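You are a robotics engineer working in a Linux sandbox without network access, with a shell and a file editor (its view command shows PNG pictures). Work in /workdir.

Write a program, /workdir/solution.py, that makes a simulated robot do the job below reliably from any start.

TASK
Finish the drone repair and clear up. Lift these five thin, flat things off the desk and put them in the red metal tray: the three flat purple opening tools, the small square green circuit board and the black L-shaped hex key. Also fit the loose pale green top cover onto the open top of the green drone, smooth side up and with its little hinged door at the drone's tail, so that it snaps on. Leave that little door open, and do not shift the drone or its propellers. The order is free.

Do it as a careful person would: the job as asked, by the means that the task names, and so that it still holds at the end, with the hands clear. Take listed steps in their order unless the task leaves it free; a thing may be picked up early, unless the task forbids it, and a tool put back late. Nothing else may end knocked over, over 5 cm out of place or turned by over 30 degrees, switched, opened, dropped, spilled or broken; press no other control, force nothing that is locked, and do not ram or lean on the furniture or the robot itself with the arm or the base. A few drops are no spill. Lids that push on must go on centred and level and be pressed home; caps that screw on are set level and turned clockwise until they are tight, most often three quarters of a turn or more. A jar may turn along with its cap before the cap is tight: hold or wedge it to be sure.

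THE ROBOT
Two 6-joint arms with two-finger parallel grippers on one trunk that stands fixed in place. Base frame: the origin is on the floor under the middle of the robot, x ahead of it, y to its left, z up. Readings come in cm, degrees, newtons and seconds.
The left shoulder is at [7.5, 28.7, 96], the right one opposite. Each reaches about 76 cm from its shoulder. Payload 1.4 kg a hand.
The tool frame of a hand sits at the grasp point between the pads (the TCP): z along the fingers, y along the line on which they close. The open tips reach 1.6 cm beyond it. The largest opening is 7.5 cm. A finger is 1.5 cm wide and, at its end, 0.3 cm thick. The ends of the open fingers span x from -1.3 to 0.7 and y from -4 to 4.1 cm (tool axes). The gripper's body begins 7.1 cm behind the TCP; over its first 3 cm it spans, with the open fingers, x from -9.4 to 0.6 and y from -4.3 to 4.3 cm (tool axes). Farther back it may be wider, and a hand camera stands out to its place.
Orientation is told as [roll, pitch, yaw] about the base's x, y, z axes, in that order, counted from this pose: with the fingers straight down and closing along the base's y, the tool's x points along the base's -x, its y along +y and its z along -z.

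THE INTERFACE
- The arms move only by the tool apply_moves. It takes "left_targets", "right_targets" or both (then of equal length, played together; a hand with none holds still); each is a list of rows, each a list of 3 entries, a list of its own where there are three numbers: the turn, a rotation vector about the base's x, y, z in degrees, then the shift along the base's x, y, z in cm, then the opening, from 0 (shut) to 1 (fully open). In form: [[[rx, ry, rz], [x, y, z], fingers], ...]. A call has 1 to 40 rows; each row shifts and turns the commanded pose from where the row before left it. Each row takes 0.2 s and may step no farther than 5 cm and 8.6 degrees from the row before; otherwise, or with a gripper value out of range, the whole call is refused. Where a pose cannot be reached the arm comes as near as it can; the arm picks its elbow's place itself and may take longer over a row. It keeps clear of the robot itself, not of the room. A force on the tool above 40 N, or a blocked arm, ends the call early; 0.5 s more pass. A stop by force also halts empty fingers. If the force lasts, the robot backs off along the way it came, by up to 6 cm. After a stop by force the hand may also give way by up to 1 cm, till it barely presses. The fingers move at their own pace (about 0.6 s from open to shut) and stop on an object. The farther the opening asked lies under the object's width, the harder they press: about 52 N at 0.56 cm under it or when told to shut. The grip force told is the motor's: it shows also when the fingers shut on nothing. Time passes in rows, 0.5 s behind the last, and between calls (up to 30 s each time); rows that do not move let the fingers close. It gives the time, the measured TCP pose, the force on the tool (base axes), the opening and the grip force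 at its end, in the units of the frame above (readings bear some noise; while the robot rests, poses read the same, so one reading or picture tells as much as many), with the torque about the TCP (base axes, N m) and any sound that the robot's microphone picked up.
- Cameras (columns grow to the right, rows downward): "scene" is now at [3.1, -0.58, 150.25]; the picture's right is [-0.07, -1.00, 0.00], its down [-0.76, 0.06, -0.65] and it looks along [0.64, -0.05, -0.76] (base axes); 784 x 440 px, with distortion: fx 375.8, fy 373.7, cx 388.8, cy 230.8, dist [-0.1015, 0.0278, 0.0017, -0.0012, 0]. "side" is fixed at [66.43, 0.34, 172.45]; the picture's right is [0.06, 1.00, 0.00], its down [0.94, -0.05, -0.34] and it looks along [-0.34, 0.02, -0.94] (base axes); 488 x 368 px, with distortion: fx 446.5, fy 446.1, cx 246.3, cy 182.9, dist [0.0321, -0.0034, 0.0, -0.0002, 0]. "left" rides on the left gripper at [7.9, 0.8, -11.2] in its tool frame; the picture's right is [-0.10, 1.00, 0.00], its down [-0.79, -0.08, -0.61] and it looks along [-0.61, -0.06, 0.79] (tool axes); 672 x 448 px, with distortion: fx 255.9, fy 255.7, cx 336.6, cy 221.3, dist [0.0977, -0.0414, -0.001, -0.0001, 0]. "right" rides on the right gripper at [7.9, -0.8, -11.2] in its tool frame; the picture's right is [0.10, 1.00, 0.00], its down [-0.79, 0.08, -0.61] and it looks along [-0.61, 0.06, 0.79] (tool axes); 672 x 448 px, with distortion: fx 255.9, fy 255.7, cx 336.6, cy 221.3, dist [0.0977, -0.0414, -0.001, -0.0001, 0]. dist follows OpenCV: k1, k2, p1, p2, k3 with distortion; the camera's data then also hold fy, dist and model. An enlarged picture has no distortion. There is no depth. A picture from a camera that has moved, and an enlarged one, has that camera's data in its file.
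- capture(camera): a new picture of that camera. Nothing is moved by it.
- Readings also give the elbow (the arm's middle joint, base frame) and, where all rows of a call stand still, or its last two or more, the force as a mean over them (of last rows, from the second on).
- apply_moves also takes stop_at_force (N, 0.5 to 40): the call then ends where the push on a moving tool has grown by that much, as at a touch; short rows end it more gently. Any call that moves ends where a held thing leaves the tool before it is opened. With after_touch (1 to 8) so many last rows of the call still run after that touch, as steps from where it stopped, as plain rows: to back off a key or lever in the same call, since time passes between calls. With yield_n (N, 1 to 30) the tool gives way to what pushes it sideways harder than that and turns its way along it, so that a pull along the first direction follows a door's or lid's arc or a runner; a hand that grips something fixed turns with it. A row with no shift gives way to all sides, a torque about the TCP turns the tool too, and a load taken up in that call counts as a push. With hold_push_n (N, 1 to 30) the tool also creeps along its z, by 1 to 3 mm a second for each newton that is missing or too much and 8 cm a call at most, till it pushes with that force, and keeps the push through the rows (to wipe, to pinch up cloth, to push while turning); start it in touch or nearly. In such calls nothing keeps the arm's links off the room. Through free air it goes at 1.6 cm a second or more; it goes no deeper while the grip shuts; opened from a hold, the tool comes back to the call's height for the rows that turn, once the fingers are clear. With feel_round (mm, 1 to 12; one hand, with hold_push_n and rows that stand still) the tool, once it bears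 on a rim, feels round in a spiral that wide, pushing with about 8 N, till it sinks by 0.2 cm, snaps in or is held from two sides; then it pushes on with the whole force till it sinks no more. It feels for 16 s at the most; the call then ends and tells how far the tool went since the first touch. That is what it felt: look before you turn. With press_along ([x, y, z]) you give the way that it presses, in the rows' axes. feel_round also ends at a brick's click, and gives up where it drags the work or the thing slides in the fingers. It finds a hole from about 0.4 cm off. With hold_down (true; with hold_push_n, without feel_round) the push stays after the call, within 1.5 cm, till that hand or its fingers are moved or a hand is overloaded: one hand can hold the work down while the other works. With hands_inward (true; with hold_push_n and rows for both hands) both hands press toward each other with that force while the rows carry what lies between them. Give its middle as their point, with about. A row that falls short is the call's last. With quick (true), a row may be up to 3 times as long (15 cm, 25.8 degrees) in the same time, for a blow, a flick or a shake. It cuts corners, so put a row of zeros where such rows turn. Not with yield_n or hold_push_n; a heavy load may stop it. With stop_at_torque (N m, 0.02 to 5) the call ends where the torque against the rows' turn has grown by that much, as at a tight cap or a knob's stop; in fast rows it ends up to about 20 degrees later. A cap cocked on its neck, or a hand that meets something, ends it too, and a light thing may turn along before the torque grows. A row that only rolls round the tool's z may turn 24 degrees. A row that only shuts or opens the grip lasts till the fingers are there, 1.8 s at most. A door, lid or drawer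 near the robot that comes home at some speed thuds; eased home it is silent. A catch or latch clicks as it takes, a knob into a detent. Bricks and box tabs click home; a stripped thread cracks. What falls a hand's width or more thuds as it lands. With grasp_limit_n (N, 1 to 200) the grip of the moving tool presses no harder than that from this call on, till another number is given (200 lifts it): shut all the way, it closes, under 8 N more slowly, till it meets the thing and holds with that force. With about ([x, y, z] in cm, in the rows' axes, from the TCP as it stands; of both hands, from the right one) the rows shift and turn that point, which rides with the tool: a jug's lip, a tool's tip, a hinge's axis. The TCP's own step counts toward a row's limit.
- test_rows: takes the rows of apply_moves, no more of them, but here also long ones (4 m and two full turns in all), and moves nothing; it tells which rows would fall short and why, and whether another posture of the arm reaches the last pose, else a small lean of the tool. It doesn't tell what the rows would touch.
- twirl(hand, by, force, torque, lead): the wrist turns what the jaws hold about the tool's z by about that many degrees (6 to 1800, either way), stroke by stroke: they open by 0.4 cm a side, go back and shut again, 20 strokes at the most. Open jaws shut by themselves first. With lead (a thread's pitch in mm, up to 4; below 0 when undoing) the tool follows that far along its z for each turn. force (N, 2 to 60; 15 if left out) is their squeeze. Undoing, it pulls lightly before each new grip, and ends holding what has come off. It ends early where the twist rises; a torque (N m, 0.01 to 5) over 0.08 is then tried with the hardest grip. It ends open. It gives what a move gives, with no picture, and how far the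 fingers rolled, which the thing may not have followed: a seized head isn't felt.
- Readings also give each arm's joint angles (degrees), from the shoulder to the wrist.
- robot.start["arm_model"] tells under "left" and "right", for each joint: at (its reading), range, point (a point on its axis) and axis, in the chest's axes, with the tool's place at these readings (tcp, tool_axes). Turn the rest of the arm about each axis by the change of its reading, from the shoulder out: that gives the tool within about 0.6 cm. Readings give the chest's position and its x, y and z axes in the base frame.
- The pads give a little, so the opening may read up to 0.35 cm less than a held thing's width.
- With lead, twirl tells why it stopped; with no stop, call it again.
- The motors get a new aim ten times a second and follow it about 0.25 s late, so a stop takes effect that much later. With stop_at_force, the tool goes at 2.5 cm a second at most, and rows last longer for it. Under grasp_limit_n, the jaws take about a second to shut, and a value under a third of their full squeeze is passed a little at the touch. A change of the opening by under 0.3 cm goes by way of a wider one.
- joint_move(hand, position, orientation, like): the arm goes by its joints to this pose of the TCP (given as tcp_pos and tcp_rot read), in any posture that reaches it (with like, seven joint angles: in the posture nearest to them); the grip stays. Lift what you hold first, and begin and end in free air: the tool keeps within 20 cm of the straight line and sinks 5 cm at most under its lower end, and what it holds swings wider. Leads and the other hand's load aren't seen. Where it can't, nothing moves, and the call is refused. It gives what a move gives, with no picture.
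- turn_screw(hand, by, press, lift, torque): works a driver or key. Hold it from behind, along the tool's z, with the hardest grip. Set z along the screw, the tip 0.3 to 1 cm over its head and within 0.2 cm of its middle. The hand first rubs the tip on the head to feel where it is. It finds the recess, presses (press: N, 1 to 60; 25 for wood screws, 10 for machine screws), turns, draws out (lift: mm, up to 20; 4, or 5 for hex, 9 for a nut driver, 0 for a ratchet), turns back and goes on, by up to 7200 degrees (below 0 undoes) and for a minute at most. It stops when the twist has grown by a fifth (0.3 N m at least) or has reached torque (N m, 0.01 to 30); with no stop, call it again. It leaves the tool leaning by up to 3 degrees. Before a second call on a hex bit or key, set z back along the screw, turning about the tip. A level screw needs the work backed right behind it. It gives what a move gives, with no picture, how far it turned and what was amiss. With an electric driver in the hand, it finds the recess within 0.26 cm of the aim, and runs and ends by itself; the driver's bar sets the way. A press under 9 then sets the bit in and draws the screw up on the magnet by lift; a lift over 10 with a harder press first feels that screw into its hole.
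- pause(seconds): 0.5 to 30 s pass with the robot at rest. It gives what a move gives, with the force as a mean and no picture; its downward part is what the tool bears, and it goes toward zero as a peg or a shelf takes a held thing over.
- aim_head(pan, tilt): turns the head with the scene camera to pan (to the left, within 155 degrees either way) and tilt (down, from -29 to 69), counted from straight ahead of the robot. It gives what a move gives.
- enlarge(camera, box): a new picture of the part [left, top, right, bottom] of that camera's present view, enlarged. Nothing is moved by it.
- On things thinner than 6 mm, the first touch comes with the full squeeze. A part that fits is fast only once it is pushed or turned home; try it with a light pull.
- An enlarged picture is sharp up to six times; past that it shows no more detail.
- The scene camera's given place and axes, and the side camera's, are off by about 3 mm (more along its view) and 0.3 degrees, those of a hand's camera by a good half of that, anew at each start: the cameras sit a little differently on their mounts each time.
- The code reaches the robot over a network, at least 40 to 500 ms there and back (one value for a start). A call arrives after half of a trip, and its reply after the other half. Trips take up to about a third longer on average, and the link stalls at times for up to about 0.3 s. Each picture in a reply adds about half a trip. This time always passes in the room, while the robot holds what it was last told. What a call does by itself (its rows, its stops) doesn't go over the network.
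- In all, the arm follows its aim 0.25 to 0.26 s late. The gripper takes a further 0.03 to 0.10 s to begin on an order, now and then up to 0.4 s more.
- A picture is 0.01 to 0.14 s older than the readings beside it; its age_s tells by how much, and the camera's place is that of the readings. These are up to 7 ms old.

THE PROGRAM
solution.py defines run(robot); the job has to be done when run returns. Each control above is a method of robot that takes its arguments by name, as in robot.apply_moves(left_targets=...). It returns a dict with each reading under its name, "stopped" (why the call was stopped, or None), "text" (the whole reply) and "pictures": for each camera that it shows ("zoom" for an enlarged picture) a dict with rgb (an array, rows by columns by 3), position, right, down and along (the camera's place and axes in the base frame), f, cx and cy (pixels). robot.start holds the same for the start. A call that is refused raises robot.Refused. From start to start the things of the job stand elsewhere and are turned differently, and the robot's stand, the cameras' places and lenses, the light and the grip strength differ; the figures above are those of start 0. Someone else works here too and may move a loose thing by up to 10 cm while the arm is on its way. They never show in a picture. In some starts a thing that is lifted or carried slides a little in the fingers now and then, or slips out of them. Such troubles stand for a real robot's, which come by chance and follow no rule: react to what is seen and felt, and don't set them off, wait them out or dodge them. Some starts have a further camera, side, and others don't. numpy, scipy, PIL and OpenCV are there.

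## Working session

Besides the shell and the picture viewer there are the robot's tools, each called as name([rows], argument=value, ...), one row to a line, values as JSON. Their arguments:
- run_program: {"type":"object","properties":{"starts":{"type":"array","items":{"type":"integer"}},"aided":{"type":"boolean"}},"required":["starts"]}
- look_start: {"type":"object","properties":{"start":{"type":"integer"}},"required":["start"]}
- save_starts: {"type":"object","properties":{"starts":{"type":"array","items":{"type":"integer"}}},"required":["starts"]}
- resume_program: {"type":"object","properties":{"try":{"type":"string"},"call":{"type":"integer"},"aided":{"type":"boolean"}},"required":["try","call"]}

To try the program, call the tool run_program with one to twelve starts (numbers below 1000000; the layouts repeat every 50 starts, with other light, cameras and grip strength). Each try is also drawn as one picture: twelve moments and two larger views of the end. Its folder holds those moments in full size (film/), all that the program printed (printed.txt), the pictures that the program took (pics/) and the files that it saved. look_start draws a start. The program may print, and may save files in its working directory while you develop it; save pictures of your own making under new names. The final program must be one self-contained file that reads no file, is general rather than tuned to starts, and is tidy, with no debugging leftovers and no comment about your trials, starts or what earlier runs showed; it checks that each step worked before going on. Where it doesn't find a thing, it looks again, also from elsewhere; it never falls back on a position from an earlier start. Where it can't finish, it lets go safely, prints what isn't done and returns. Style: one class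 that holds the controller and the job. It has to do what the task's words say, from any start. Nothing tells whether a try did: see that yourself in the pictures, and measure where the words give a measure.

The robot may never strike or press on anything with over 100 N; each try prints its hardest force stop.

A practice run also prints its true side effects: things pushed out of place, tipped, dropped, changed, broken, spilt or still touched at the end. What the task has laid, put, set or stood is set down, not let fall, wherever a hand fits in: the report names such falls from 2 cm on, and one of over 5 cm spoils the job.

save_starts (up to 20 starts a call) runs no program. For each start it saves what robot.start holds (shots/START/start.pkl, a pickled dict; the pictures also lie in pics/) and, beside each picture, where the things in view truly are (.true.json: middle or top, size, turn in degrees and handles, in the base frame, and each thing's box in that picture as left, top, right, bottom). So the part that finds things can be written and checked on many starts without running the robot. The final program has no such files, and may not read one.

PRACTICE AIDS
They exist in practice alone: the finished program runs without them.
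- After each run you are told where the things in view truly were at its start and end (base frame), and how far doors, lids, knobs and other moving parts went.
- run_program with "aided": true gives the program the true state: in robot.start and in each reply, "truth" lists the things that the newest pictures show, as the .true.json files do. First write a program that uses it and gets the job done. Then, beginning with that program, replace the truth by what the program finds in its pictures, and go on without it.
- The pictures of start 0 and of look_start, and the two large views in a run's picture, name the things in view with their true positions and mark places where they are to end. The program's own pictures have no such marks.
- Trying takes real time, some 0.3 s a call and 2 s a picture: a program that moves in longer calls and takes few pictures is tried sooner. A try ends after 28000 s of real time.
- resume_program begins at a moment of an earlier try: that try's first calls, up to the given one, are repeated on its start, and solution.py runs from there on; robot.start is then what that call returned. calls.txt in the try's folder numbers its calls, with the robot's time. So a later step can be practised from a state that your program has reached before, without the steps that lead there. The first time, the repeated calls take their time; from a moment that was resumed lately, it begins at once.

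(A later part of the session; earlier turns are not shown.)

```bash
cd /workdir && sed -n 520,600p src/g_job.py; cat src/a_head.py src/d_things.py
```

```text
                break

    def press_cover(self, hand):
        """Whether the cover is fast in its seat; if it only lies there, it is first pressed from above."""
        seat = self.drone @ SEAT
        top = over(self.arms[hand], apply(seat, (-0.3, 0, 1.2)))
        self.travel(hand, raised(top, HOVER - 1))
        offset = self.cover_offset(hand, seat)
        if offset < 0.8 and not self.snapped:
            self.grip(hand, 1.5)
            self.lower(hand, top, 0.6)
            self.push_home(hand, top, -0.1, 1.6)
            self.rise(hand, HOVER - 1)
            self.grip(hand, FULL_OPENING)
            offset = self.cover_offset(hand, seat)
        self.seated = self.snapped and offset < 1.0
        return self.seated

    def cover_offset(self, hand, seat):
        """How far the cover is seen to lie from its seat."""
        view, body = self.look(hand), THINGS["cover"].body
        place, score = better(*[fit_cover([view], seat @ pose((shift, 0, 0)), NEARLY_LEVEL) for shift in (0, -0.5, 0.5)])
        self.note('seated', score, self.snapped, inverse(seat) @ place)
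        return np.linalg.norm(apply(place, body) - apply(seat, body), axis=1).mean() if score > 0.35 else np.inf

    # ------------------------------------------------------------ the whole job

    def next_thing(self):
        """Things that lie in the open come first, so that they make room for the others."""
        def difficulty(name):
            if name not in self.loose:
                return self.failures[name], 3
            return self.failures[name], 2 if name == "cover" else int(not self.pinches("right", name, self.loose[name]))

        return min((name for name in self.missing() if self.failures[name] < TRIES), key=difficulty, default=None)

    def work(self):
        """Deal with one thing after another."""
        while name := self.next_thing():
            self.failures[name] += 1
            if name not in self.loose:
                self.failures[name] += 2
                self.search(name)
            if name == "cover":
                self.fit_cover()
            elif name in self.loose:
                self.stow(name)
            self.loose.pop(name, None)

    def clear_hands(self):
        """Let go safely of whatever is held, and take both hands out of the way."""
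        for _ in range(3):
            try:
                if self.held:
                    self.put_back()
                for hand in PARK:
                    self.park(hand)
                return
            except (RuntimeError, self.robot.Refused) as setback:
                print("Setback:", setback)

    def run(self):
        for _ in range(3 * TRIES):
            try:
                self.take_stock()
                self.work()
                break
            except (RuntimeError, self.robot.Refused) as setback:
                print("Setback:", setback)
                self.note('SETBACK', setback)
            finally:
                self.clear_hands()
        for name in self.missing():
            print(f"Not done: the {name} is not", "on the drone." if name == "cover" else "in the tray.")
        if not self.missing():
            print("Done: the five things are in the tray and the cover is on the drone.")


def run(robot):
    DroneRepair(robot).run()
"""Fit the top cover on the drone and clear five flat things from the desk into the red tray.

The head camera maps the desk. The hands find their true pose on that map by the
grain of the wood, which makes up for the error in the joints' readings.
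Lengths are in cm, angles in degrees, and poses are 4 x 4 matrices.
"""
import re
from itertools import chain, product
from types import SimpleNamespace

import cv2
import numpy as np
from scipy.ndimage import gaussian_filter1d
from scipy.optimize import least_squares, minimize
from scipy.spatial.transform import Rotation

DESK = 75.0                                   # height of the desk
MAP_CORNER = np.array([74.0, 58.0])           # far left corner of the map
MAP_SHAPE = (1000, 2320)
MAP_CELL = 0.05
WOOD = np.array([140.0, 115.0, 85.0])         # the colour that the desk is balanced to
DOWN = np.diag([-1.0, 1.0, -1.0])             # tool axes with the fingers straight down


def changed(record, **fields):
    return SimpleNamespace(**{**vars(record), **fields})


# ---------------------------------------------------------------- poses

def pose(position=(0, 0, 0), turn=np.eye(3)):
    matrix = np.eye(4)
    matrix[:3, :3], matrix[:3, 3] = turn, position
    return matrix


def euler(axes, angles):
    return Rotation.from_euler(axes, angles, degrees=True).as_matrix()


def flat_pose(x, y, yaw, z=DESK):
    return pose((x, y, z), euler("z", yaw))


def apply(matrix, points):
    return np.asarray(points, float) @ matrix[:3, :3].T + matrix[:3, 3]


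def inverse(matrix):
    return pose(-matrix[:3, :3].T @ matrix[:3, 3], matrix[:3, :3].T)


def turn_vector(turn):
    return Rotation.from_matrix(turn).as_rotvec(degrees=True)


def yaw_of(matrix):
    return np.degrees(np.arctan2(matrix[1, 0], matrix[0, 0]))


def wrap(angle, period=360):
    return (angle + period / 2) % period - period / 2


def nudged(matrix, step):
    """The pose shifted by step[:3] and turned by step[3:] about its own origin."""
    turn = Rotation.from_rotvec(step[3:], degrees=True).as_matrix()
    return pose(matrix[:3, 3] + step[:3], turn @ matrix[:3, :3])


def raised(matrix, height):
    return pose((0, 0, height)) @ matrix


def difference(goal, now):
    """The step that nudged() needs to get from now to goal."""
    return np.r_[goal[:3, 3] - now[:3, 3], turn_vector(goal[:3, :3] @ now[:3, :3].T)]


def distance(goal, now):
    """How far apart two poses are, ten degrees counting as a cm."""
    return np.linalg.norm(difference(goal, now) * [1, 1, 1, 0.1, 0.1, 0.1])


# ---------------------------------------------------------------- the flat things
# Each has a colour, the outline of that colour, any further part, how skewed a pinch it bears,
# and places to pinch it: x, y, the direction square to the pinch, and the width there.

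def flat_thing(colour, height, outline, pinches, skew=0, blade=()):
    corners = np.array(outline, np.float32)
    grid = slab((-6, 6), (-4, 4), (0, 0), 0.1)
    depth = np.array([cv2.pointPolygonTest(corners, (float(x), float(y)), True) for x, y, _ in grid])
    steel = slab(*blade, (0, 0), 0.3) if blade else np.zeros((0, 3))
    return SimpleNamespace(colour=colour, height=height, pinches=pinches, skew=skew, blade=steel,
                           inside=grid[(depth > 0.04) & (depth < 0.55)][::3], around=grid[np.abs(depth + 0.35) < 0.1][::3],
                           body=np.r_[trace([np.c_[np.r_[corners, corners[:1]], np.zeros(len(corners) + 1)]], 0.5)[0],
                                      np.c_[corners, np.zeros(len(corners))], grid[depth > 0.6][::53], steel[::2]])


THINGS = {
    "hex key": flat_thing("steel", 0.5, [(4.75, 3.35), (4.25, 3.35), (4.25, 0.7), (3.8, 0.25), (-4.75, 0.25), (-4.75, -0.25),
                                   (4.05, -0.25), (4.75, 0.45)],
                          [(1.0, 0, 0, 0.5), (-0.4, 0, 0, 0.5), (2.0, 0, 0, 0.5)], skew=9),
    "wedge": flat_thing("purple", 0.4, [(4.25, 0.27), (-1.8, 0.82), (-3.0, 0.75), (-4.27, 0.43), (-4.15, -1.02), (4.3, -0.27)],
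                        [(-2.5, 0, 0, 1.65), (-2.0, 0, 0, 1.65), (-2.9, -0.05, 0, 1.65)], skew=3),
    "pry tool": flat_thing("purple", 0.4, [(4.35, 0), (3.7, 0.38), (-3.7, 0.38), (-4.35, 0), (-3.7, -0.38), (3.7, -0.38)],
                           [(0, 0, 0, 0.75), (1.3, 0, 0, 0.75), (-1.3, 0, 0, 0.75)]),
    "case opener": flat_thing("purple", 0.4, [(3.2, 1.07), (-0.85, 1.07), (-0.85, -1.07), (3.55, -1.07)],
                              [(0.6, 0, 0, 2.15), (1.6, 0, 0, 2.15)], skew=3, blade=((-3.6, -1.0), (-0.6, 0.6))),
    "board": flat_thing("green", 0.3, [(2.4, 2.2), (-2.4, 2.2), (-2.4, -2.2), (2.4, -2.2)],
                        [(0, 0, 0, 4.4), (0, 0, 90, 4.8)]),
}
THINGS["cover"] = SimpleNamespace(height=1.3, skew=0, pinches=[(-1.52, 0.4, 0, 5.4)],
                                  body=np.r_[trace(COVER_EDGE + COVER_DOOR, 0.5)[0], slab((-6, 5), (-1.5, 1.5), (1, 1), 0.8)])
OVER = pose(turn=np.diag([1.0, -1.0, -1.0]))               # turns a flat thing on its back


def on_desk(place):
    return place[2, 3] < DESK + 1.5


def laid_flat(place, height):
    return flat_pose(*place[:2, 3], yaw_of(place), height) @ (OVER if place[2, 2] < 0 else np.eye(4))


def thing_layers(name):
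    thing = THINGS[name]
    layers = [(thing.colour, thing.inside, 1.0), (thing.colour, thing.around, -1.0)]
    if len(thing.blade):
        return [(colour, points, 0.85 * weight) for colour, points, weight in layers] + [("grey", thing.blade, 0.15)]
    if name == "hex key":                                  # its short arm tells it from tweezers and cables
        return [(colour, points[part], 0.5 * weight) for colour, points, weight in layers
                for part in (points[:, 1] > 0.8, points[:, 1] <= 0.8)]
    return layers


def fit_thing(name, view, guess, visible=0.3):
    """Refine the pose of a thing. Also gives how well it matches (1 at best), if such a share is visible."""
    if name == "cover":
        return fit_cover([view], guess, NEARLY_LEVEL)
    height = guess[2, 3] - DESK + 0.3
    top, layers = colour_masks(view, guess[:3, 3], 8, height, 1), thing_layers(name)

    def placed(step):
        return nudged(guess, np.r_[step[:2], 0, 0, 0, 10 * step[2]])

    def misfit(step):
        total = weights = 0
        for colour, points, weight in layers:
            pixels = project(top, apply(raised(placed(step), 0.3), points))
            total += weight * np.nan_to_num(sample(top.masks[colour], pixels)).mean()
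            weights += abs(weight) * np.nan_to_num(sample(top.masks["seen"], pixels)).mean() / 2
        return -total / max(weights, visible) + 0.01 * np.sum(step ** 2)

    fit = minimize(misfit, np.zeros(3), method="Nelder-Mead",
                   options={"initial_simplex": np.r_[np.zeros((1, 3)), 0.25 * np.eye(3)], "xatol": 0.01})
    return placed(fit.x), -fit.fun


def find_thing(name, view, centre, radius, height=0.0):
    """Search for a thing; a flat one may lie either way up."""
    if name == "cover":
        return find_cover(view, centre, radius, height)
    top = colour_masks(view, centre, radius, height + 0.3, 2)
    symmetric = name in ("board", "pry tool")
    fits = []
    for side in (np.eye(4),) if symmetric else (np.eye(4), OVER):
        layers = [(colour, apply(side, points), weight) for colour, points, weight in thing_layers(name)]
        guess = best_match(top, layers, range(0, 180 if symmetric else 360, 6), 6.5)[1]
        fits.append(fit_thing(name, view, raised(guess, height) @ side, 0.8))
    return better(*fits)
```

```bash
cd /workdir && cat src/f_plan.py src/e_arm.py
```

```text
# ---------------------------------------------------------------- the gripper and the room it has

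FULL_OPENING = 7.5
TIP = 1.6                                                  # from the TCP to the ends of the fingers
MARGINS = (0.1, 0.25, 0.45, 0.7, 1.1)                      # the grades in which room is measured
RELIEF_CELL = 0.1
DESK_FACE = 1.0                                            # how much of the desk's front face the map shows
WRIST = np.r_[slab((-9.4, 0.6), (-5.5, 5.5), (-7.1, -7.1), 1.5), slab((6.2, 9.6), (-3, 3), (-9.9, -9.9), 1.5),
              slab((11, 11), (-3, 3), (-11.7, -11.7), 1.5)]


def finger_points(shut, opening, swell=0.0):
    """What the finger on the tool's +y sweeps between two openings."""
    slices = []
    for up in (-swell, 0.4, 0.9, 1.5, 2.1, 2.8, 3.5, 4.3, 5.2, 6.2, 7.4, 8.7):
        outside = opening / 2 + np.interp(up, (0, 2.5, 4.5, 6.8), (0.3, 0.7, 1.5, 2.6))
        slices.append(slab((-0.5 - up - swell, 0.6 + swell), (shut / 2 - swell, outside + swell), (TIP - up, TIP - up),
                           0.45 + up / 8))
    return np.vstack(slices)


def gripper_points(shut, opening):
    finger = finger_points(shut, opening)
    return np.r_[finger, finger * (1, -1, 1), WRIST]


def gripper_solids(tool, opening):
    """Convex parts of the gripper, a little swollen, as its camera sees them."""
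    finger = finger_points(opening, opening, 0.2)
    parts = [finger[finger[:, 2] > -2], finger[finger[:, 2] < -1]]
    parts += [part * (1, -1, 1) for part in parts] + [slab((-9.4, 1.2), (-6, 6), (-13, -6.8), 3)]
    return [apply(tool, part) for part in parts]


def tool_pose(point, heading, tilt=0.0, skew=0.0):
    """The tool with its fingertips at a point: tilted about the pinch, camera side down, and skewed across it."""
    turn = euler("ZYX", (heading, -tilt, skew)) @ DOWN
    return pose(point - turn @ (np.clip(tilt / 30, -0.45, 0.45), 0, TIP), turn)


def cells_of(points):
    """Row and column of points in a relief."""
    cells = np.round((MAP_CORNER - points[..., :2]) / RELIEF_CELL).astype(int)
    return cells[..., 0].clip(0, MAP_SHAPE[0] // 2 - 1), cells[..., 1].clip(0, MAP_SHAPE[1] // 2 - 1)


def disc(radius):
    return cv2.getStructuringElement(cv2.MORPH_ELLIPSE, (2 * round(radius / RELIEF_CELL) + 1,) * 2)


def relief_of(points, radius):
    """A map of heights above the desk, from the points that stand there."""
    relief = np.zeros((MAP_SHAPE[0] // 2, MAP_SHAPE[1] // 2), np.float32)
    cells, reach = cells_of(points), round(radius / RELIEF_CELL)
    np.maximum.at(relief, cells, points[:, 2] - DESK)
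    box = tuple(slice(max(0, index.min() - reach), index.max() + reach + 1) for index in cells)
    relief[box] = cv2.dilate(relief[box], disc(radius))
    return relief


def drone_relief(drone, body=True):
    blades = np.array(DRONE_BLADES)
    middles = blades + np.diff(blades, axis=1) * [[0.1], [-0.25]]
    parts = [(trace(blades, 0.1)[0], 0.4, 0.2), (trace(middles, 0.1)[0], 0.75, 0.2),
             (trace(DRONE_MOTORS, 0.1)[0], 1.0, 0.6), (trace(DRONE_ARMS, 0.1)[0], 0.6, 0.4)]
    if body:
        parts += [(trace(DRONE_RIM, 0.1)[0], 0.5, 0.1), (slab((-5.8, 6.2), (-1.5, 1.5), (4, 4)), 1.2, 1.0)]
    return np.max([relief_of(apply(raised(drone, above), points), radius) for points, radius, above in parts], 0)


def tray_walls(tray):
    x, y = TRAY_HALF
    spans = [((-x, x), (side * y,) * 2) for side in (-1, 1)] + [((side * x,) * 2, (-y, y)) for side in (-1, 1)]
    return [apply(tray, np.r_[slab(xs, ys, (0.3, 0.3), 0.1), slab(xs, ys, (TRAY_HEIGHT,) * 2, 0.1)]) for xs, ys in spans]


def inside_tray(view, tray):
    """The view with all blanked out but the inside of the tray."""
    opening = hiding(changed(view, hidden=None), [apply(tray, slab((-6, 6), (-4.8, 4.8), (TRAY_HEIGHT,) * 2, 2))])
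    return changed(view, hidden=view.hidden | (1 - opening.hidden), on_red=True)


def outside_tray(view, tray):
    return hiding(view, [apply(tray, slab((-6.4, 6.4), (-5.2, 5.2), (0, TRAY_HEIGHT), 4))])


def in_tray(tray, points):
    return (np.abs(apply(inverse(tray), points)[..., :2]) < TRAY_HALF).all(-1)


def study_desk(chart):
    """The x of the desk's front edge, and a relief of the large things that stand at the back."""
    masks = colours(chart.rgb[::2, ::2])
    edge = MAP_CORNER[0] - RELIEF_CELL * np.flatnonzero(masks["wood"][:, 60:-60].mean(1) > 0.4).max() + DESK_FACE
    relief = np.zeros(masks["wood"].shape, np.float32)
    for colour, height in (("blue", 0.6), ("grey", 2.6)):
        solid = cv2.morphologyEx(masks[colour].astype(np.uint8), cv2.MORPH_CLOSE, disc(0.3))
        relief[cv2.morphologyEx(solid, cv2.MORPH_OPEN, disc(3.0)) > 0] = height
    relief[cells_of(np.array([edge + 3, 0]))[0]:] = 0
    return edge, relief


def ceilings(relief, margins=MARGINS):
    """For each margin, the heights that a point must stay above to keep it."""
    grown = [cv2.dilate(relief, disc(margin)) for margin in margins]
    return [np.where(heights > 0, DESK + heights + margin, -np.inf) for heights, margin in zip(grown, margins)]


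def carried(poses, points):
    poses = np.asarray(poses)
    return points @ poses[:, :3, :3].transpose(0, 2, 1) + poses[:, None, :3, 3]


def room(levels, poses, points):
    """For each pose, the widest margin that its points keep; 0 where they would touch."""
    places = carried(poses, points)
    cells = cells_of(places)
    return np.max([margin * (places[..., 2] > level[cells]).all(1) for margin, level in zip(MARGINS, levels)], 0)


def tightness(margin):
    return np.where(margin > 0, 0.5 / np.maximum(margin, 0.1), np.inf)


# ---------------------------------------------------------------- planning

HOVER = 4.8                                                # height for looking and for carrying
TILTS = (-15, 0, 10, 20, 30)


def heading_of(place, direction):
    along = place[:3, :3] @ euler("z", direction)[:, 0]
    return np.degrees(np.arctan2(along[1], along[0]))


def within_reach(arm, tools):
    """Which poses the arm reaches, and can also rise from."""
    joints, good = solve(arm, tools)
    if good.any():
        joints, risen = solve(arm, raised(tools[good], HOVER), joints[good])
        good[good] = risen & (joints[:, 2] > LEAST_BEND)
    return good


def over(arm, point):
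    """The most upright pose in which an arm reaches a point with its fingertips."""
    bearing = np.degrees(np.arctan2(*(point - arm.points[0])[1::-1]))
    tools = np.array([tool_pose(point, bearing, tilt) for tilt in (0, 10, 20, 30, 40)])
    return tools[np.r_[within_reach(arm, tools)[:-1], True].argmax()]


def repeats(hold, tried):
    return sum(distance(hold, earlier) < 0.7 for earlier in tried)


def pinch_options(name, place, arm, levels, edge, tried):
    """Ways to pinch a thing where it lies, the best first; holds that were tried before come later."""
    thing, options = THINGS[name], []
    pinches = [(0.2 * rank, pinch, 0) for rank, pinch in enumerate(thing.pinches)]
    if thing.pinches[0][3] < 1:                            # the closing fingers can swing a rod into line
        pinches += [(2.0, thing.pinches[0], swing) for swing in (45, -45)]
    for effort, (x, y, direction, width), swing in pinches:
        point = np.r_[apply(place, (x, y, 0))[:2], max(place[2, 3], DESK)]
        swung = pose(point, euler("z", swing)) @ pose(-point) @ place
        if swing and not room(levels, [swung], thing.body)[0]:
            continue
        skews = {0} if swing else {0, thing.skew, -thing.skew}
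        ways = list(product(heading_of(swung, direction) + np.array([0, 180]), TILTS, skews))
        lead = (thing.height / 4, 0, 0)                    # the fingers widen away from the camera
        tools = np.array([tool_pose(point - euler("z", way[0]) @ lead, *way) for way in ways])
        reached = within_reach(arm, tools)
        for slack in (1.8, 1.1):
            opening = width + slack + 2.2 * bool(swing)
            tips = carried(tools, np.array([(0, side * opening / 2, TIP) for side in (-1, 1)]))
            overhang = np.clip(edge + 0.5 - tips[..., 0], 0, 1)
            overhang[tips[..., 2] > tips[:, ::-1, 2] + 0.1] *= 0.3     # the higher finger cannot catch on the edge
            costs = (effort + 0.9 / slack + tightness(room(levels, tools, gripper_points(width, opening)))
                     + 6 * overhang.sum(1) + [(tilt / 25) ** 2 + 0.8 * bool(skew) for _, tilt, skew in ways])
            options += [SimpleNamespace(cost=cost + repeats(inverse(tool) @ swung, tried), tool=tool,
                                        hold=inverse(tool) @ swung, width=width, opening=opening, shift=None)
                        for cost, tool, good in zip(costs, tools, reached) if good and cost < 8]
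    return sorted(options, key=lambda option: option.cost)


def slide_options(name, place, arm, relief, edge, tried):
    """Ways to draw a thing into the open with the fingertips pressed on it, the best first."""
    thing, levels = THINGS[name], ceilings(relief)
    gaps = RELIEF_CELL * cv2.distanceTransform(np.uint8(relief == 0), cv2.DIST_L2, 5)
    body = apply(place, thing.body)
    x, y, direction, width = thing.pinches[0]
    point = apply(place, (x, y, 0)) + (0, 0, thing.height)
    shifts = [euler("z", angle) @ (length, 0, 0) for angle in range(0, 360, 20) for length in (2.5, 4, 6, 9)]

    def trouble(shift):
        crowding = [np.mean(np.exp(-gaps[cells_of(body + share * shift)] / 0.6)) for share in (0, 0.2, 0.4, 0.7, 1)]
        end = body + shift
        return (30 * max(crowding) + 10 * np.mean(crowding) + max(0, 3.5 - gaps[cells_of(end)].min())
                + 0.5 * max(0, np.linalg.norm((point + shift - arm.points[0])[:2]) - 45)
                + 2 * max(0, edge + 1.5 - end[:, 0].min()) + 0.1 * np.linalg.norm(shift))

    ways = list(product(range(0, 360, 30), (*TILTS, 40)))
    tools = np.array([tool_pose(point, heading_of(place, direction) + turn, tilt) for turn, tilt in ways])
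    apart = [turn in (90, 270) or turn in (0, 180) and width > 2.5 for turn, _ in ways]
    openings = np.where(apart, 1.5 if width > 2.5 else 2.2, 0.3)   # tips apart along the thing keep it from turning
    awkward = [(tilt / 25) ** 2 + 2 * repeats(inverse(tool) @ place, tried) for tool, (_, tilt) in zip(tools, ways)]
    awkward = np.where(within_reach(arm, tools), awkward + (openings < 1), np.inf)
    for shift in sorted(shifts, key=trouble)[:16]:
        costs = np.where(within_reach(arm, pose(shift) @ tools), awkward, np.inf)
        for opening in set(openings):
            chosen, points = openings == opening, gripper_points(opening, opening)
            costs[chosen] += tightness(np.min([room(levels, pose(share * shift) @ tools[chosen], points)
                                               for share in (0, 0.3, 0.6, 1)], 0))
        if costs.min() < 8:
            tool = tools[costs.argmin()]
            yield SimpleNamespace(tool=tool, hold=inverse(tool) @ place, opening=openings[costs.argmin()], shift=shift)


def berths_in(tray, arm, headings=range(0, 360, 15), step=1.0):
    """The poses with the fingertips on the tray's floor that the arm reaches."""
    points = apply(tray, slab((-3.5, 3.5), (-2.5, 2.5), (TRAY_FLOOR, TRAY_FLOOR), step))
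    upright = np.array([tool_pose(np.zeros(3), heading, tilt) for heading in headings for tilt in (*TILTS, 40)])
    tools = np.concatenate([pose(point) @ upright for point in points])
    return tools[within_reach(arm, tools)]


def best_berth(name, hold, berths, costs, tray, levels, pile):
    """The cost and the tool pose at which to let go of a thing that is held in a given way."""
    points = np.r_[apply(hold, THINGS[name].body), [(0, 0, TIP)]]
    places = carried(berths, points)
    below = pile[cells_of(places)]
    lifts = (DESK + TRAY_FLOOR + below - places[..., 2]).max(1)
    lean = np.degrees(np.arccos(np.abs((berths @ hold)[:, 2, 2]).clip(0, 1)))
    tools = berths.copy()
    tools[:, 2, 3] += lifts
    costs = costs + tightness(room(levels, tools, points)) + (lean / 15) ** 2 + 3 * below.mean(1) + below.max(1)
    costs[(lean > 24) | ~in_tray(tray, places).all(1)] = np.inf
    return (costs.min(), tools[costs.argmin()]) if len(costs) else (np.inf, None)

# ---------------------------------------------------------------- arms

LEAST_BEND = 52                                            # of the elbow; a straighter arm is unsteady


def make_arm(start, hand):
    model, chest = start["arm_model"][hand], np.array(start["chest position"])
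    axes = np.array(model["axis"], float)
    used = np.linalg.norm(axes, axis=1) > 0.5
    tool = Rotation.from_matrix(np.array(model["tool_axes"]).T).as_matrix()
    ranges = np.array(model["range"], float)[used]
    ranges[2, 0] = LEAST_BEND - 12
    return SimpleNamespace(used=used, at=np.array(model["at"])[used], range=ranges,
                           points=np.array(model["point"])[used] + chest, tool=pose(model["tcp"] + chest, tool),
                           axes=axes[used] / np.linalg.norm(axes[used], axis=1, keepdims=True))


def forward(arm, joints):
    """Tool poses for rows of joint angles, and each joint's axis and a point on it."""
    joints = np.atleast_2d(joints)
    frame, axes, points = np.tile(np.eye(4), (len(joints), 1, 1)), [], []
    for angles, at, axis, point in zip(joints.T, arm.at, arm.axes, arm.points):
        axes.append(frame[:, :3, :3] @ axis)
        points.append(frame[:, :3, :3] @ point + frame[:, :3, 3])
        link = np.tile(np.eye(4), (len(joints), 1, 1))
        link[:, :3, :3] = Rotation.from_rotvec((angles - at)[:, None] * axis, degrees=True).as_matrix()
        link[:, :3, 3] = point - link[:, :3, :3] @ point
        frame = frame @ link
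    return frame @ arm.tool, np.stack(axes, 1), np.stack(points, 1)


def solve(arm, goals, near=None, margin=3.0):
    """Joint angles for tool poses, and which of them are within reach."""
    goals = np.reshape(goals, (-1, 4, 4))
    if near is None:
        bearing = np.degrees(np.arctan2(goals[:, 1, 3] - arm.points[0, 1], goals[:, 0, 3] - arm.points[0, 0]))
        yaw = np.degrees(np.arctan2(-goals[:, 0, 1], goals[:, 1, 1]))
        joints = np.tile([0, 45, 75, 50, 90, 0.0], (len(goals), 1))
        joints[:, 0] = arm.axes[0, 2] * bearing
        joints[:, 5] = np.clip(-arm.axes[0, 2] * wrap(yaw - bearing), -110, 110)
    else:
        joints = near + np.zeros((len(goals), 6))
    misses, busy = np.full(len(goals), np.inf), np.arange(len(goals))
    for count in range(30):
        tools, axes, points = forward(arm, joints[busy])
        turn = Rotation.from_matrix(goals[busy, :3, :3] @ tools[:, :3, :3].transpose(0, 2, 1)).as_rotvec()
        error = np.c_[goals[busy, :3, 3] - tools[:, :3, 3], 20 * turn]
        rates = np.concatenate([np.cross(axes, tools[:, None, :3, 3] - points), 20 * axes], 2)
        step = np.linalg.solve(rates @ rates.transpose(0, 2, 1) + np.eye(6), rates @ error[..., None])[..., 0]
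        joints[busy] = np.clip(joints[busy] + np.degrees(step).clip(-20, 20), *(arm.range + (margin, -margin)).T)
        miss = np.linalg.norm(error, axis=1)
        gaining = (miss > 0.003) & ((count < 6) | (miss < 0.97 * misses[busy]))
        misses[busy] = miss
        busy = busy[gaining]
        if not len(busy):
            break
    return joints, misses < 0.05


def calibrated(arm, sightings):
    """The arm with its joints' zeros set to fit pairs of read angles and true tool poses."""
    joints = np.array([angles for angles, _ in sightings])
    truth = np.array([tool for _, tool in sightings])

    def misses(offsets):
        tools = forward(arm, joints + offsets)[0]
        turns = turn_vector(truth[:, :3, :3] @ tools[:, :3, :3].transpose(0, 2, 1))
        return np.r_[(truth - tools)[:, :3, 3].ravel(), 0.3 * turns.ravel(), 0.2 * offsets]

    return changed(arm, at=arm.at - least_squares(misses, np.zeros(6)).x)


def route(arm, start, goal, pace):
    """Joint angles that take the tool along a straight line, easing in, at about so many cm a row."""
    end = solve(arm, goal, margin=0.5)[0][0]
    first = forward(arm, start)[0][0]
    step = difference(goal, first)
    count = int(np.ceil(max(np.linalg.norm(step[:3]) / pace, np.abs(end - start).max() / 6))) + 1
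    shares = np.sin(np.linspace(0, np.pi / 2, count + 1)[1:, None])
    joints = start + shares * (end - start)
    tools = forward(arm, joints)[0]
    tools[:, :3, 3] = first[:3, 3] + shares * step[:3]
    return solve(arm, tools, joints, 0.5)[0]
```

```bash
cd /workdir && cat src/b_cam.py src/c_shapes.py; cat xdbg.py; cat sm.py; cat t26.py
```

```text
# ---------------------------------------------------------------- cameras

def make_view(picture):
    axes = Rotation.from_matrix(np.array([picture["right"], picture["down"], picture["along"]]).T)
    lens = np.array([[picture["f"], 0, picture["cx"]],
                     [0, picture.get("fy", picture["f"]), picture["cy"]], [0, 0, 1.0]])
    return SimpleNamespace(rgb=np.asarray(picture["rgb"], np.float32), lens=lens, hidden=None, on_red=False,
                           pose=pose(picture["position"], axes.as_matrix()),
                           dist=np.array(picture.get("dist", np.zeros(5)), float))


def project(view, points):
    local = apply(inverse(view.pose), points)
    depth = np.maximum(local[..., 2], 1e-3)
    x, y = local[..., 0] / depth, local[..., 1] / depth
    k1, k2, p1, p2 = view.dist[:4]
    r2 = np.minimum(x * x + y * y, 2.6)
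    radial = 1 + k1 * r2 + k2 * r2 * r2
    x, y = (x * radial + 2 * p1 * x * y + p2 * (r2 + 2 * x * x),
            y * radial + p1 * (r2 + 2 * y * y) + 2 * p2 * x * y)
    return np.stack([view.lens[0, 0] * x + view.lens[0, 2], view.lens[1, 1] * y + view.lens[1, 2]], -1)


def sight_lines(view, pixels):
    flat = cv2.undistortPoints(np.asarray(pixels, float).reshape(-1, 1, 2), view.lens, view.dist)
    return np.c_[flat.reshape(-1, 2), np.ones(len(flat))]


def on_plane(camera, lines, height=DESK):
    rays = lines @ camera[:3, :3].T
    return camera[:3, 3] + rays * ((height - camera[2, 3]) / rays[:, 2])[:, None]


def to_world(view, pixels, height=DESK):
    return on_plane(view.pose, sight_lines(view, pixels), height)


def top_view(views, corner, shape, cell, height=DESK):
    """Views from one place, redrawn as one that looks straight down; far is up and left is left."""
    eye = views[0].pose[:3, 3]
    focal = (eye[2] - height) / cell
    lens = np.array([[focal, 0, (corner[1] - eye[1]) / cell], [0, focal, (corner[0] - eye[0]) / cell], [0, 0, 1]])
    rows, columns = np.meshgrid(np.arange(1.5, shape[0], 4), np.arange(1.5, shape[1], 4), indexing="ij")
    grid = np.stack([corner[0] - cell * rows, corner[1] - cell * columns, np.full_like(rows, height)], -1)
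    total, weights = np.zeros((*shape, 3), np.float32), np.zeros(shape, np.float32)
    for view in views:
        source = cv2.resize(project(view, grid).astype(np.float32), shape[::-1])
        u, v = source[..., 0], source[..., 1]
        high, wide = view.rgb.shape[:2]
        weight = np.clip(np.minimum(np.minimum(u, wide - 2 - u), np.minimum(v, high - 2 - v)) - 1, 0, 40) ** 2
        if view.hidden is not None:
            weight *= cv2.remap(view.hidden, source, None, cv2.INTER_NEAREST) == 0
        total += cv2.remap(view.rgb, source, None, cv2.INTER_CUBIC) * weight[..., None]
        weights += weight
    rgb = np.maximum(total / np.maximum(weights, 1e-6)[..., None], 0)
    return SimpleNamespace(rgb=rgb, seen=weights > 0, lens=lens, dist=np.zeros(5), cell=cell, hidden=None,
                           on_red=False, pose=pose(eye, [[0, -1, 0], [-1, 0, 0], [0, 0, -1]]))


def patch(views, centre, radius, cell, height=DESK):
    size = 4 * round(radius / cell / 2)
    return top_view(views, np.asarray(centre[:2]) + size * cell / 2, (size, size), cell, height)


def sample(image, pixels):
    pixels = np.asarray(pixels, np.float32)
    values = cv2.remap(image, pixels.reshape(len(pixels), -1, 2), None, cv2.INTER_LINEAR, borderValue=np.nan)
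    return values.reshape(pixels.shape[:-1] + image.shape[2:])


def hiding(view, solids):
    """A copy of the view in which convex solids, given by points, are blanked out."""
    hidden = np.zeros(view.rgb.shape[:2], np.uint8) if view.hidden is None else view.hidden.copy()
    for solid in solids:
        pixels = project(view, solid).clip(-9000, 9000).round().astype(np.int32)
        cv2.fillConvexPoly(hidden, cv2.convexHull(pixels), 1)
    return changed(view, hidden=hidden)


def grain(rgb):
    grey = np.log(cv2.cvtColor(rgb, cv2.COLOR_RGB2GRAY) + 8)
    return np.clip(cv2.GaussianBlur(grey, (0, 0), 1.0) - cv2.GaussianBlur(grey, (0, 0), 4), -0.1, 0.1)


def match_grain(view, chart, search, stride, half=24):
    """Pairs of pixels in the view and places on the desk that show the same grain."""
    ahead = to_world(view, [[view.lens[0, 2], view.lens[1, 2] * 0.7]])[0]
    top = patch([view], ahead, 18, MAP_CELL)
    texture = grain(top.rgb)
    offset = np.round(project(chart, to_world(top, [[0, 0]]))[0]).astype(int)
    here, there = [], []
    for row in range(half + 4, len(texture) - half - 4, stride):
        for column in range(half + 4, len(texture) - half - 4, stride):
            box = np.s_[row - half:row + half, column - half:column + half]
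            u, v = offset + (column, row) - half - search
            reach = 2 * (half + search)
            window = chart.grain[max(v, 0):max(v + reach, 0), max(u, 0):max(u + reach, 0)]
            if not top.seen[box].all() or min(window.shape) < 2 * half + 4:
                continue
            score = cv2.matchTemplate(window, texture[box], cv2.TM_CCOEFF_NORMED)
            _, best, _, (i, j) = cv2.minMaxLoc(score)
            if best > 0.3 and 0 < j < score.shape[0] - 1 and 0 < i < score.shape[1] - 1:
                sides = np.array([[score[j, i - 1], score[j - 1, i]], [score[j, i + 1], score[j + 1, i]]])
                fine = 0.5 * (sides[0] - sides[1]) / (sides.sum(0) - 2 * best - 1e-9)
                there.append(np.array([max(u, 0) + i, max(v, 0) + j]) + fine + half)
                here.append((column, row))
    if len(here) < 8:
        return np.zeros((0, 2)), np.zeros((0, 3))
    return project(view, to_world(top, here)), to_world(chart, there)


def locate(view, chart, stride, searches=((60, 0.15), (6, 0.05))):
    """The view's true pose and the gain that matches its colours to the map, or None."""
    guess, view = view.pose, changed(view)
    for search, tolerance in searches:
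        pixels, places = match_grain(view, chart, search, stride)
        good = np.zeros(0, bool)
        if len(pixels):
            lines = sight_lines(view, pixels)
            good = cv2.findHomography(lines[:, :2], places[:, :2], cv2.RANSAC, tolerance, maxIters=5000)[1].ravel() > 0
        if good.sum() < 14:
            return None
        start = view.pose
        fit = least_squares(lambda step: (on_plane(nudged(start, step), lines[good]) - places[good])[:, :2].ravel(),
                            np.zeros(6), loss="soft_l1", f_scale=0.02)
        view.pose = nudged(start, fit.x)
    if fit.fun.std() > 0.04 or np.linalg.norm(difference(view.pose, guess)[3:]) > 10:
        return None
    ratio = sample(chart.rgb, project(chart, places[good])) / (sample(view.rgb, pixels[good]) + 1)
    return view.pose, np.nanmedian(ratio, axis=0).astype(np.float32)


def make_chart(views):
    chart = top_view(views, MAP_CORNER, MAP_SHAPE, MAP_CELL)
    chart.rgb *= (WOOD / np.median(chart.rgb[340:660:4, ::4].reshape(-1, 3), axis=0)).astype(np.float32)
    chart.grain = grain(chart.rgb)
    chart.hidden = cv2.dilate(np.uint8(~chart.seen), np.ones((5, 5)))
    return chart


# ---------------------------------------------------------------- shapes
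# The drone and its cover are described with x toward the nose, y to the left and z above the desk.

DRONE_RIM = [
    [(-6.01, -3.26, 2.7), (-4.48, -3.34, 2.8), (-3.47, -2.32, 3.11), (0.42, -2.35, 3.12)],
    [(2.9, -3.14, 3.36), (4.14, -2.99, 3.51), (5.37, -2.84, 3.51), (6.05, -2.47, 3.5), (6.71, -1.8, 3.55),
     (6.81, -1.14, 3.54), (6.9, 1.0, 3.55), (6.67, 1.94, 3.58), (6.04, 2.64, 3.57), (5.47, 2.96, 3.57),
     (4.18, 3.16, 3.48), (2.93, 3.33, 3.33)],
    [(0.39, 2.6, 3.11), (-1.37, 2.31, 3.11), (-3.38, 2.27, 3.11), (-4.44, 3.33, 2.83), (-5.78, 3.24, 2.74)],
    [(-5.46, 1.92, 3.29), (-5.51, -1.78, 3.31)]]
DRONE_ARMS = [[(2.1, 3.3, 3.1), (4.2, 8.4, 3.5)], [(2.1, -3.3, 3.1), (4.2, -8.4, 3.5)],
              [(-4.7, 3.9, 1.6), (-8.4, 8.8, 1.7)], [(-4.5, -3.9, 1.6), (-8.2, -8.9, 1.7)]]
DRONE_MOTORS = [[(4.35, 8.8, 4.7), (4.4, 9.0, 0.3)], [(4.35, -8.8, 4.7), (4.4, -9.0, 0.3)],
                [(-8.57, 8.95, 2.6), (-8.57, 8.95, 1.7)], [(-8.32, -9.17, 2.6), (-8.32, -9.17, 1.7)]]
DRONE_BLADES = [[(4.5, 9.2, 5.1), (1.5, 4.8, 5.0)], [(4.7, 8.3, 5.3), (1.1, 4.1, 5.2)],
                [(4.3, -8.6, 5.2), (9.3, -8.0, 5.1)], [(4.9, -9.3, 5.2), (4.8, -14.5, 5.1)],
                [(-8.0, 9.2, 3.1), (-7.6, 3.7, 3.0)], [(-8.7, 8.6, 3.1), (-10.7, 3.9, 3.1)],
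                [(-8.4, -9.0, 3.1), (-3.0, -9.6, 3.0)], [(-8.0, -9.9, 3.1), (-9.2, -15.0, 3.0)]]
COVER_EDGE = [
    [(-5.79, -2.05, 0.48), (-4.85, -3.42, 0.1), (-3.74, -3.44, 0.1), (-2.53, -2.34, 0.27), (-1.32, -2.34, 0.21),
     (-0.33, -2.53, 0.2), (0.76, -3.56, 0.14), (2.56, -3.47, 0.06), (4.2, -3.06, 0.12), (5.79, -2.19, 0.25),
     (6.26, -1.0, 0.33), (6.24, 0.69, 0.4), (6.05, 2.3, 0.42), (4.97, 3.15, 0.4), (2.6, 3.48, 0.37),
     (0.8, 3.5, 0.42), (-0.18, 2.54, 0.37)],
    [(-0.01, 3.17, 0.45), (-2.43, 3.23, 0.48), (-3.74, 4.51, 0.49), (-5.25, 4.4, 0.46)]]
COVER_DOOR = [[(-6.01, 2.38, 1.48), (-6.59, 2.55, 1.53), (-8.41, 2.51, 1.67), (-8.65, 2.35, 1.62),
               (-8.49, -1.6, 1.54), (-8.36, -2.11, 1.45), (-6.57, -1.91, 1.38), (-6.13, -1.82, 1.36)]]
TRAY_HALF = np.array([6.15, 4.94])            # to the middle of the rim
TRAY_HEIGHT = 3.35
TRAY_FLOOR = 0.2
TRAY_RIM = [[(a * x, a * y, TRAY_HEIGHT) for x, y in side] for a in (1, -1)
            for side in (((TRAY_HALF[0], -4), (TRAY_HALF[0], 4)), ((5.2, TRAY_HALF[1]), (-5.2, TRAY_HALF[1])))]


def trace(lines, step=0.25):
    """Points along polylines, and the direction of the line at each."""
    points, directions = [], []
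    for line in lines:
        line = np.array(line, float)
        for start, span in zip(line, np.diff(line, axis=0)):
            length = np.linalg.norm(span)
            count = max(1, round(length / step))
            points += [start + span * (i + 0.5) / count for i in range(count)]
            directions += [span / length] * count
    return np.array(points), np.array(directions)


def slab(xs, ys, zs, step=0.5):
    """Points that fill a box."""
    axes = [np.linspace(low, high, 1 + int(np.ceil((high - low) / step))) for low, high in (xs, ys, zs)]
    return np.stack(np.meshgrid(*axes, indexing="ij"), -1).reshape(-1, 3)


def colours(rgb, on_red=False):
    """Masks of the colours that matter, in a picture balanced to the wood. The tray dims them."""
    r, g, b = np.moveaxis(np.log(cv2.GaussianBlur(rgb, (0, 0), 1.0).clip(0) + 5), -1, 0)
    dark = (np.maximum(r, g) < 4.0) & (g - r > -0.4)
    thin = cv2.morphologyEx(b - r, cv2.MORPH_TOPHAT, np.ones((11, 11), np.uint8))
    return {"steel": (thin > 0.1) & (g < 4.5) & (g - r > -0.7) & (b - g < 0.1),
            "pale": (g - r > 0.02) & (g - r < 0.24) & (b - g < -0.1) & (g > 4.0),
            "green": (g - r > -0.03) & (b - g < -0.02) & (on_red | (g > 3.5)),
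            "purple": (r - g > 0.13) & (b - g > 0.1 * (r - g)) & (r > (3.2 if on_red else 3.5)),
            "red": (g - r < -0.55) & (b - g < 0.08) & (r > 3.4),
            "blue": (b - r > 0.3) & (g > r),
            "wood": (np.abs(g - r + 0.2) < 0.1) & (np.abs(b - g + 0.3) < 0.12) & (r > 4.2),
            "grey": dark | (np.abs(g - r) < 0.17) & (np.abs(b - g) < 0.19),
            "dark": dark}


def greenness(rgb):
    return rgb[..., 1] - 0.82 * rgb[..., 0]


def whiteness(rgb):
    return 0.5 * np.ascontiguousarray(rgb[..., 2])


def best_match(top, layers, yaws, radius):
    """The flat pose at which points agree best with colour masks; layers are (colour, points, weight)."""
    height = top.pose[2, 3] - top.lens[0, 0] * top.cell
    half = int(radius / top.cell)
    best = (-np.inf, None)
    for yaw in yaws:
        kernels = {colour: np.zeros((2 * half + 1, 2 * half + 1), np.float32) for colour, _, _ in layers}
        for colour, points, weight in layers:
            cells = np.round(half - (points @ euler("z", yaw).T)[:, :2] / top.cell).astype(int)
            np.add.at(kernels[colour], (cells[:, 0], cells[:, 1]), weight / len(cells))
        score = sum(cv2.filter2D(top.masks[colour], -1, kernel, borderType=cv2.BORDER_CONSTANT)
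                    for colour, kernel in kernels.items())
        _, value, _, pixel = cv2.minMaxLoc(score)
        if value > best[0]:
            best = (value, flat_pose(*to_world(top, [pixel], height)[0, :2], yaw))
    return best


def colour_masks(view, centre, radius, height, shrink=3):
    """Soft colour masks of a part of the desk as seen from above, in cells of shrink mm."""
    fine = patch([view], centre, radius, 0.1, DESK + height)
    seen = cv2.erode(np.uint8(fine.seen), np.ones((3, 3), np.uint8)) > 0
    masks = {colour: cv2.GaussianBlur((mask & seen).astype(np.float32), (0, 0), 0.55 * shrink + 0.3)
             for colour, mask in dict(colours(fine.rgb, view.on_red), seen=seen).items()}
    return SimpleNamespace(lens=fine.lens / [[shrink], [shrink], [1]], dist=fine.dist, pose=fine.pose, cell=0.1 * shrink,
                           masks={colour: mask[::shrink, ::shrink].copy() for colour, mask in masks.items()})


def better(*fits):
    """Of pairs of a pose and its score, the best."""
    return max(fits, key=lambda fit: fit[1])


def find_line(view, image, points, directions, reach, ridge):
    """Where a ridge or a falling edge crosses each point's normal: pixel, normal in 1/cm, strength."""
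    pixels = project(view, points)
    along = project(view, points + 0.05 * directions) - pixels
    along /= np.linalg.norm(along, axis=1, keepdims=True) + 1e-9
    normal = np.c_[-along[:, 1], along[:, 0]]
    scale = view.lens[0, 0] / apply(inverse(view.pose), points)[:, 2:]
    steps = np.arange(-reach - 0.1, reach + 0.105, 0.01)
    across = pixels[:, None] + (normal * scale)[:, None] * steps[:, None]
    profile = np.mean([sample(image, across + (side * along * scale)[:, None]) for side in (-0.06, 0, 0.06)], 0)
    if ridge:
        response = -40 * gaussian_filter1d(profile, 4, order=2, mode="nearest")
    else:
        response = -7.5 * gaussian_filter1d(profile, 3, order=1, mode="nearest")
    response = np.nan_to_num(response)[:, 10:-10]
    peak, strength = response.argmax(1), response.max(1)
    strength[(peak == 0) | (peak == response.shape[1] - 1) | np.isnan(profile).any(1)] = 0
    return pixels + normal * scale * steps[10:-10][peak, None], normal / scale, strength


def fit_lines(views, lines, feature, ridge, guess, stiffness, reaches=(0.5, 0.3, 0.15, 0.1)):
    """Fit the pose of polylines to the views. Also gives the share of them that the pictures bear out."""
    model, model_directions = trace(lines)
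    images = [feature(view.rgb) if view.hidden is None else np.where(view.hidden, np.float32("nan"), feature(view.rgb))
              for view in views]
    step = np.zeros(6)
    for reach in reaches:
        now = nudged(guess, step)
        points, directions = apply(now, model), model_directions @ now[:3, :3].T
        found, expected = [], 0
        for view, image in zip(views, images):
            pixels, normals, strength = find_line(view, image, points, directions, reach, ridge)
            sight = view.pose[:3, 3] - points
            facing = np.sum(np.cross(directions, now[:3, 2]) * sight, 1) / np.linalg.norm(sight, axis=1)
            shown = (ridge | (facing > -0.35)) & ~np.isnan(sample(image, project(view, points)))
            use = shown & (strength > 3)
            found.append((view, model[use], pixels[use], normals[use]))
            expected += shown.sum()

        def misses(trial):
            moved = nudged(guess, trial)
            return np.concatenate([np.sum((project(view, apply(moved, part)) - pixels) * normals, 1)
                                   for view, part, pixels, normals in found])

        def cost(trial):
            soft = max(0.025, reach / 5)
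            miss = misses(trial) / soft
            return np.r_[soft * np.sign(miss) * np.sqrt(np.log1p(miss ** 2)), trial * stiffness]

        step = least_squares(cost, step, max_nfev=15).x
    return nudged(guess, step), np.sum(np.abs(misses(step)) < 0.06) / max(expected, 40)


ON_DESK = np.array([0.01, 0.01, 2, 0.3, 0.3, 0.002])       # stiffness of a fit, per cm and per degree
NEARLY_LEVEL = np.array([0.01, 0.01, 0.1, 0.02, 0.02, 0.002])


def fit_drone(views, guess, stiffness=ON_DESK, **more):
    return fit_lines(views, DRONE_RIM, greenness, True, guess, stiffness, **more)


def fit_cover(views, guess, stiffness=ON_DESK, **more):
    return fit_lines(views, COVER_EDGE + COVER_DOOR, greenness, False, guess, stiffness, **more)


def find_drone(view, centre, radius):
    top = colour_masks(view, centre, radius, 3.0)
    inside = slab((-4.5, 5.5), (-1.5, 1.5), (0, 0))
    beside = np.r_[slab((-2.5, 0), (4.5, 7), (0, 0)), slab((-2.5, 0), (-7, -4.5), (0, 0)), slab((9, 10), (-3, 3), (0, 0))]
    layers = [("pale", trace(DRONE_RIM + DRONE_ARMS)[0], 1), ("pale", np.r_[inside, beside], -1),
              ("dark", inside, 0.4)]
    guess = best_match(top, layers, range(0, 360, 4), 13)[1]
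    return better(*[fit_drone([view], guess @ flat_pose(0, 0, yaw, 0)) for yaw in (0, -3, 3, 180)])


def arms_shown(view, drone):
    """The share of the drone's arms in view that are seen where its pose puts them."""
    pixels = project(view, apply(drone, trace(DRONE_ARMS, 0.1)[0]))
    pale = sample(np.where(view.hidden, np.float32("nan"), np.float32(colours(view.rgb)["green"])), pixels)
    return np.nansum(pale) / max(np.isfinite(pale).sum(), 30)


def find_cover(view, centre, radius, height=0.0):
    top = colour_masks(view, centre, radius, height + 0.5)
    points, directions = trace(COVER_EDGE + COVER_DOOR)
    outward = np.cross(directions, (0, 0, 1))
    layers = [("pale", np.r_[points - 0.4 * outward, slab((-7, 5), (-1.5, 1.5), (0, 0))], 1),
              ("pale", points + 0.6 * outward, -1)]
    score, guess = best_match(top, layers, range(0, 360, 5), 11)
    found, share = fit_cover([view], raised(guess, height))
    return found, share * (score > 0.5)


def fit_tray(view, guess):
    return fit_lines([view], TRAY_RIM, whiteness, True, guess, ON_DESK, (0.9, 0.5, 0.2, 0.1))


def find_tray(view, centre, radius):
    top = colour_masks(view, centre, radius, TRAY_HEIGHT)
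    rim = trace(TRAY_RIM)[0]
    layers = [("red", np.r_[rim * 0.88, slab((-5, 5), (-4, 4), (0, 0), 1.0)], 1), ("red", rim, -0.6),
              ("red", rim * 1.6, -0.3)]
    score, guess = best_match(top, layers, range(0, 180, 4), 13)
    found, share = fit_tray(view, guess)
    if share < 0.8:                                        # shadows along its walls can pass for the rim
        found, share = better(*[fit_tray(view, pose((x, y, 0)) @ guess) for x in (-2.4, -1.2, 0, 1.2, 2.4) for y in (-1.2, 0, 1.2)])
    return found, share * (score > 0.3)



import pickle, time
np.set_printoptions(precision=2,suppress=True,linewidth=170)
def pp(T): return ' '.join('%.2f'%x for x in T[:3,3])+' | '+' '.join('%.1f'%x for x in Rotation.from_matrix(T[:3,:3]).as_euler('xyz',degrees=True))
def tp(T):
    a=Rotation.from_matrix(T[:3,:3]@DOWN).as_euler('ZYX',degrees=True); return ' '.join('%.2f'%x for x in apply(T,(0,0,TIP)))+' h%.0f t%.0f s%.0f'%(a[0],-a[1],a[2])
def fmt(x):
    if isinstance(x,np.ndarray) and x.shape==(4,4): return '['+pp(x)+']'
    if isinstance(x,SimpleNamespace):
        if x.shift is not None: return 'SLIDE '+tp(x.tool)+' by '+str(x.shift)
        if not hasattr(x,'end'): return tp(x.tool)
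        return '%s op%.1f cost %.1f/%.1f -> %s'%(tp(x.tool),x.opening,x.cost,x.total,tp(x.end))
    if isinstance(x,(float,np.floating)): return '%.2f'%x
    return str(x)
class X(DroneRepair):
    n=0
    def save(s,name,v):
        w=SimpleNamespace(**{k:x for k,x in vars(v).items() if k!='grain'}); w.rgb=v.rgb.clip(0,255).astype(np.uint8); pickle.dump(w,open(name+'.v','wb'))
    def note(s,*a):
        with open('log.txt','a') as f: print('%4.0f L%02d'%(s.state['t'],s.n),*[fmt(x) for x in a],file=f)
    def survey(s):
        super().survey(); s.save('chart%02d'%s.n,s.chart)
    def look(s,h):
        before=s.tool(h); s.n+=1
        v=super().look(h); v.tool=s.tool(h); v.joints=s.joints(h); v.before=before; v.held=s.held and dict(vars(s.held)); v.tray=s.tray; v.drone=s.drone; v.loose=dict(s.loose); v.width=s.width(h); v.hand=h
        s.save('l%02d'%s.n,v); return v
    def send(s,h,*a,**k):
        try: super().send(h,*a,**k)
        finally:
            if s.state.get('heard') or s.state['stopped']: s.note('EVENT',s.state.get('heard'),s.state['stopped'],tp(s.tool(h)))
def run(robot):
    t=time.process_time(); s=X(robot); s.run(); print('snapped',s.snapped,'t',s.state['t'],'cpu %.0f'%(time.process_time()-t))
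def _drag(s,h,shift):
    a=s.tool(h); d=DroneRepair.drag(s,h,shift); s.note('drag',shift,d,tp(a),'->',tp(s.tool(h)),'lag',s.lag[h]); return d
X.drag=_drag
import sys,glob,re
# summary of the logs of a run: only what is unusual
for d in sorted(glob.glob('runs/'+sys.argv[1]+'*'),key=lambda d:int(d.split('start')[1])):
    print('==',d); 
    try: L=open(d+'/log.txt').read().splitlines()
    except: continue
    for l in L:
        w=l.split(); k=w[2]; m=re.search(r' (-?\d\.\d\d)( \[| True| False|$)',l); sc=float(m.group(1)) if m else 1
        show= k in('SETBACK','UNLOCATED','search') or k=='EVENT' and 'snap' not in l or 'SLIDE' in l or k in('spot','stock','drone','tray','arms','seated') and sc<0.62 or k in('hold','in') and sc<0.42
        if len(sys.argv)>2 and re.search(sys.argv[2],l): show=True
        if show: print(re.sub(r'; the commanded.*one','',l)[:140])
from sv import *
import re
SEAT = pose((1.02, -0.08, 3.33), euler("xyz", (-1.2, -2.4, -0.2)))
def f(T): return '%5.2f %5.2f %5.2f %4.1f %4.1f'%(*T[:3,3],*Rotation.from_matrix(T[:3,:3]).as_euler('xyz',degrees=True)[1:])
for d in sorted(glob.glob('runs/022*')+glob.glob('runs/023*')):
    for l in open(d+'/log.txt'):
        m=re.match(r' *\d+ L(\d+) seated \S+ (\w+)',l)
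        if not m: continue
        v=lv(f'{d}/l{int(m[1]):02d}.v'); seat=v.drone@SEAT; out=[]
        for k in (0.1,0.4):
            P,q=better(*[fit_cover([v], seat @ pose((s, 0, 0)), np.array([0.01,0.01,k,0.02,0.02,0.002])) for s in (0,-0.5,0.5)]); out.append('%.2f '%q+f(inverse(seat)@P))
        print(d[5:],m[1],m[2][0],' | '.join(out))
```

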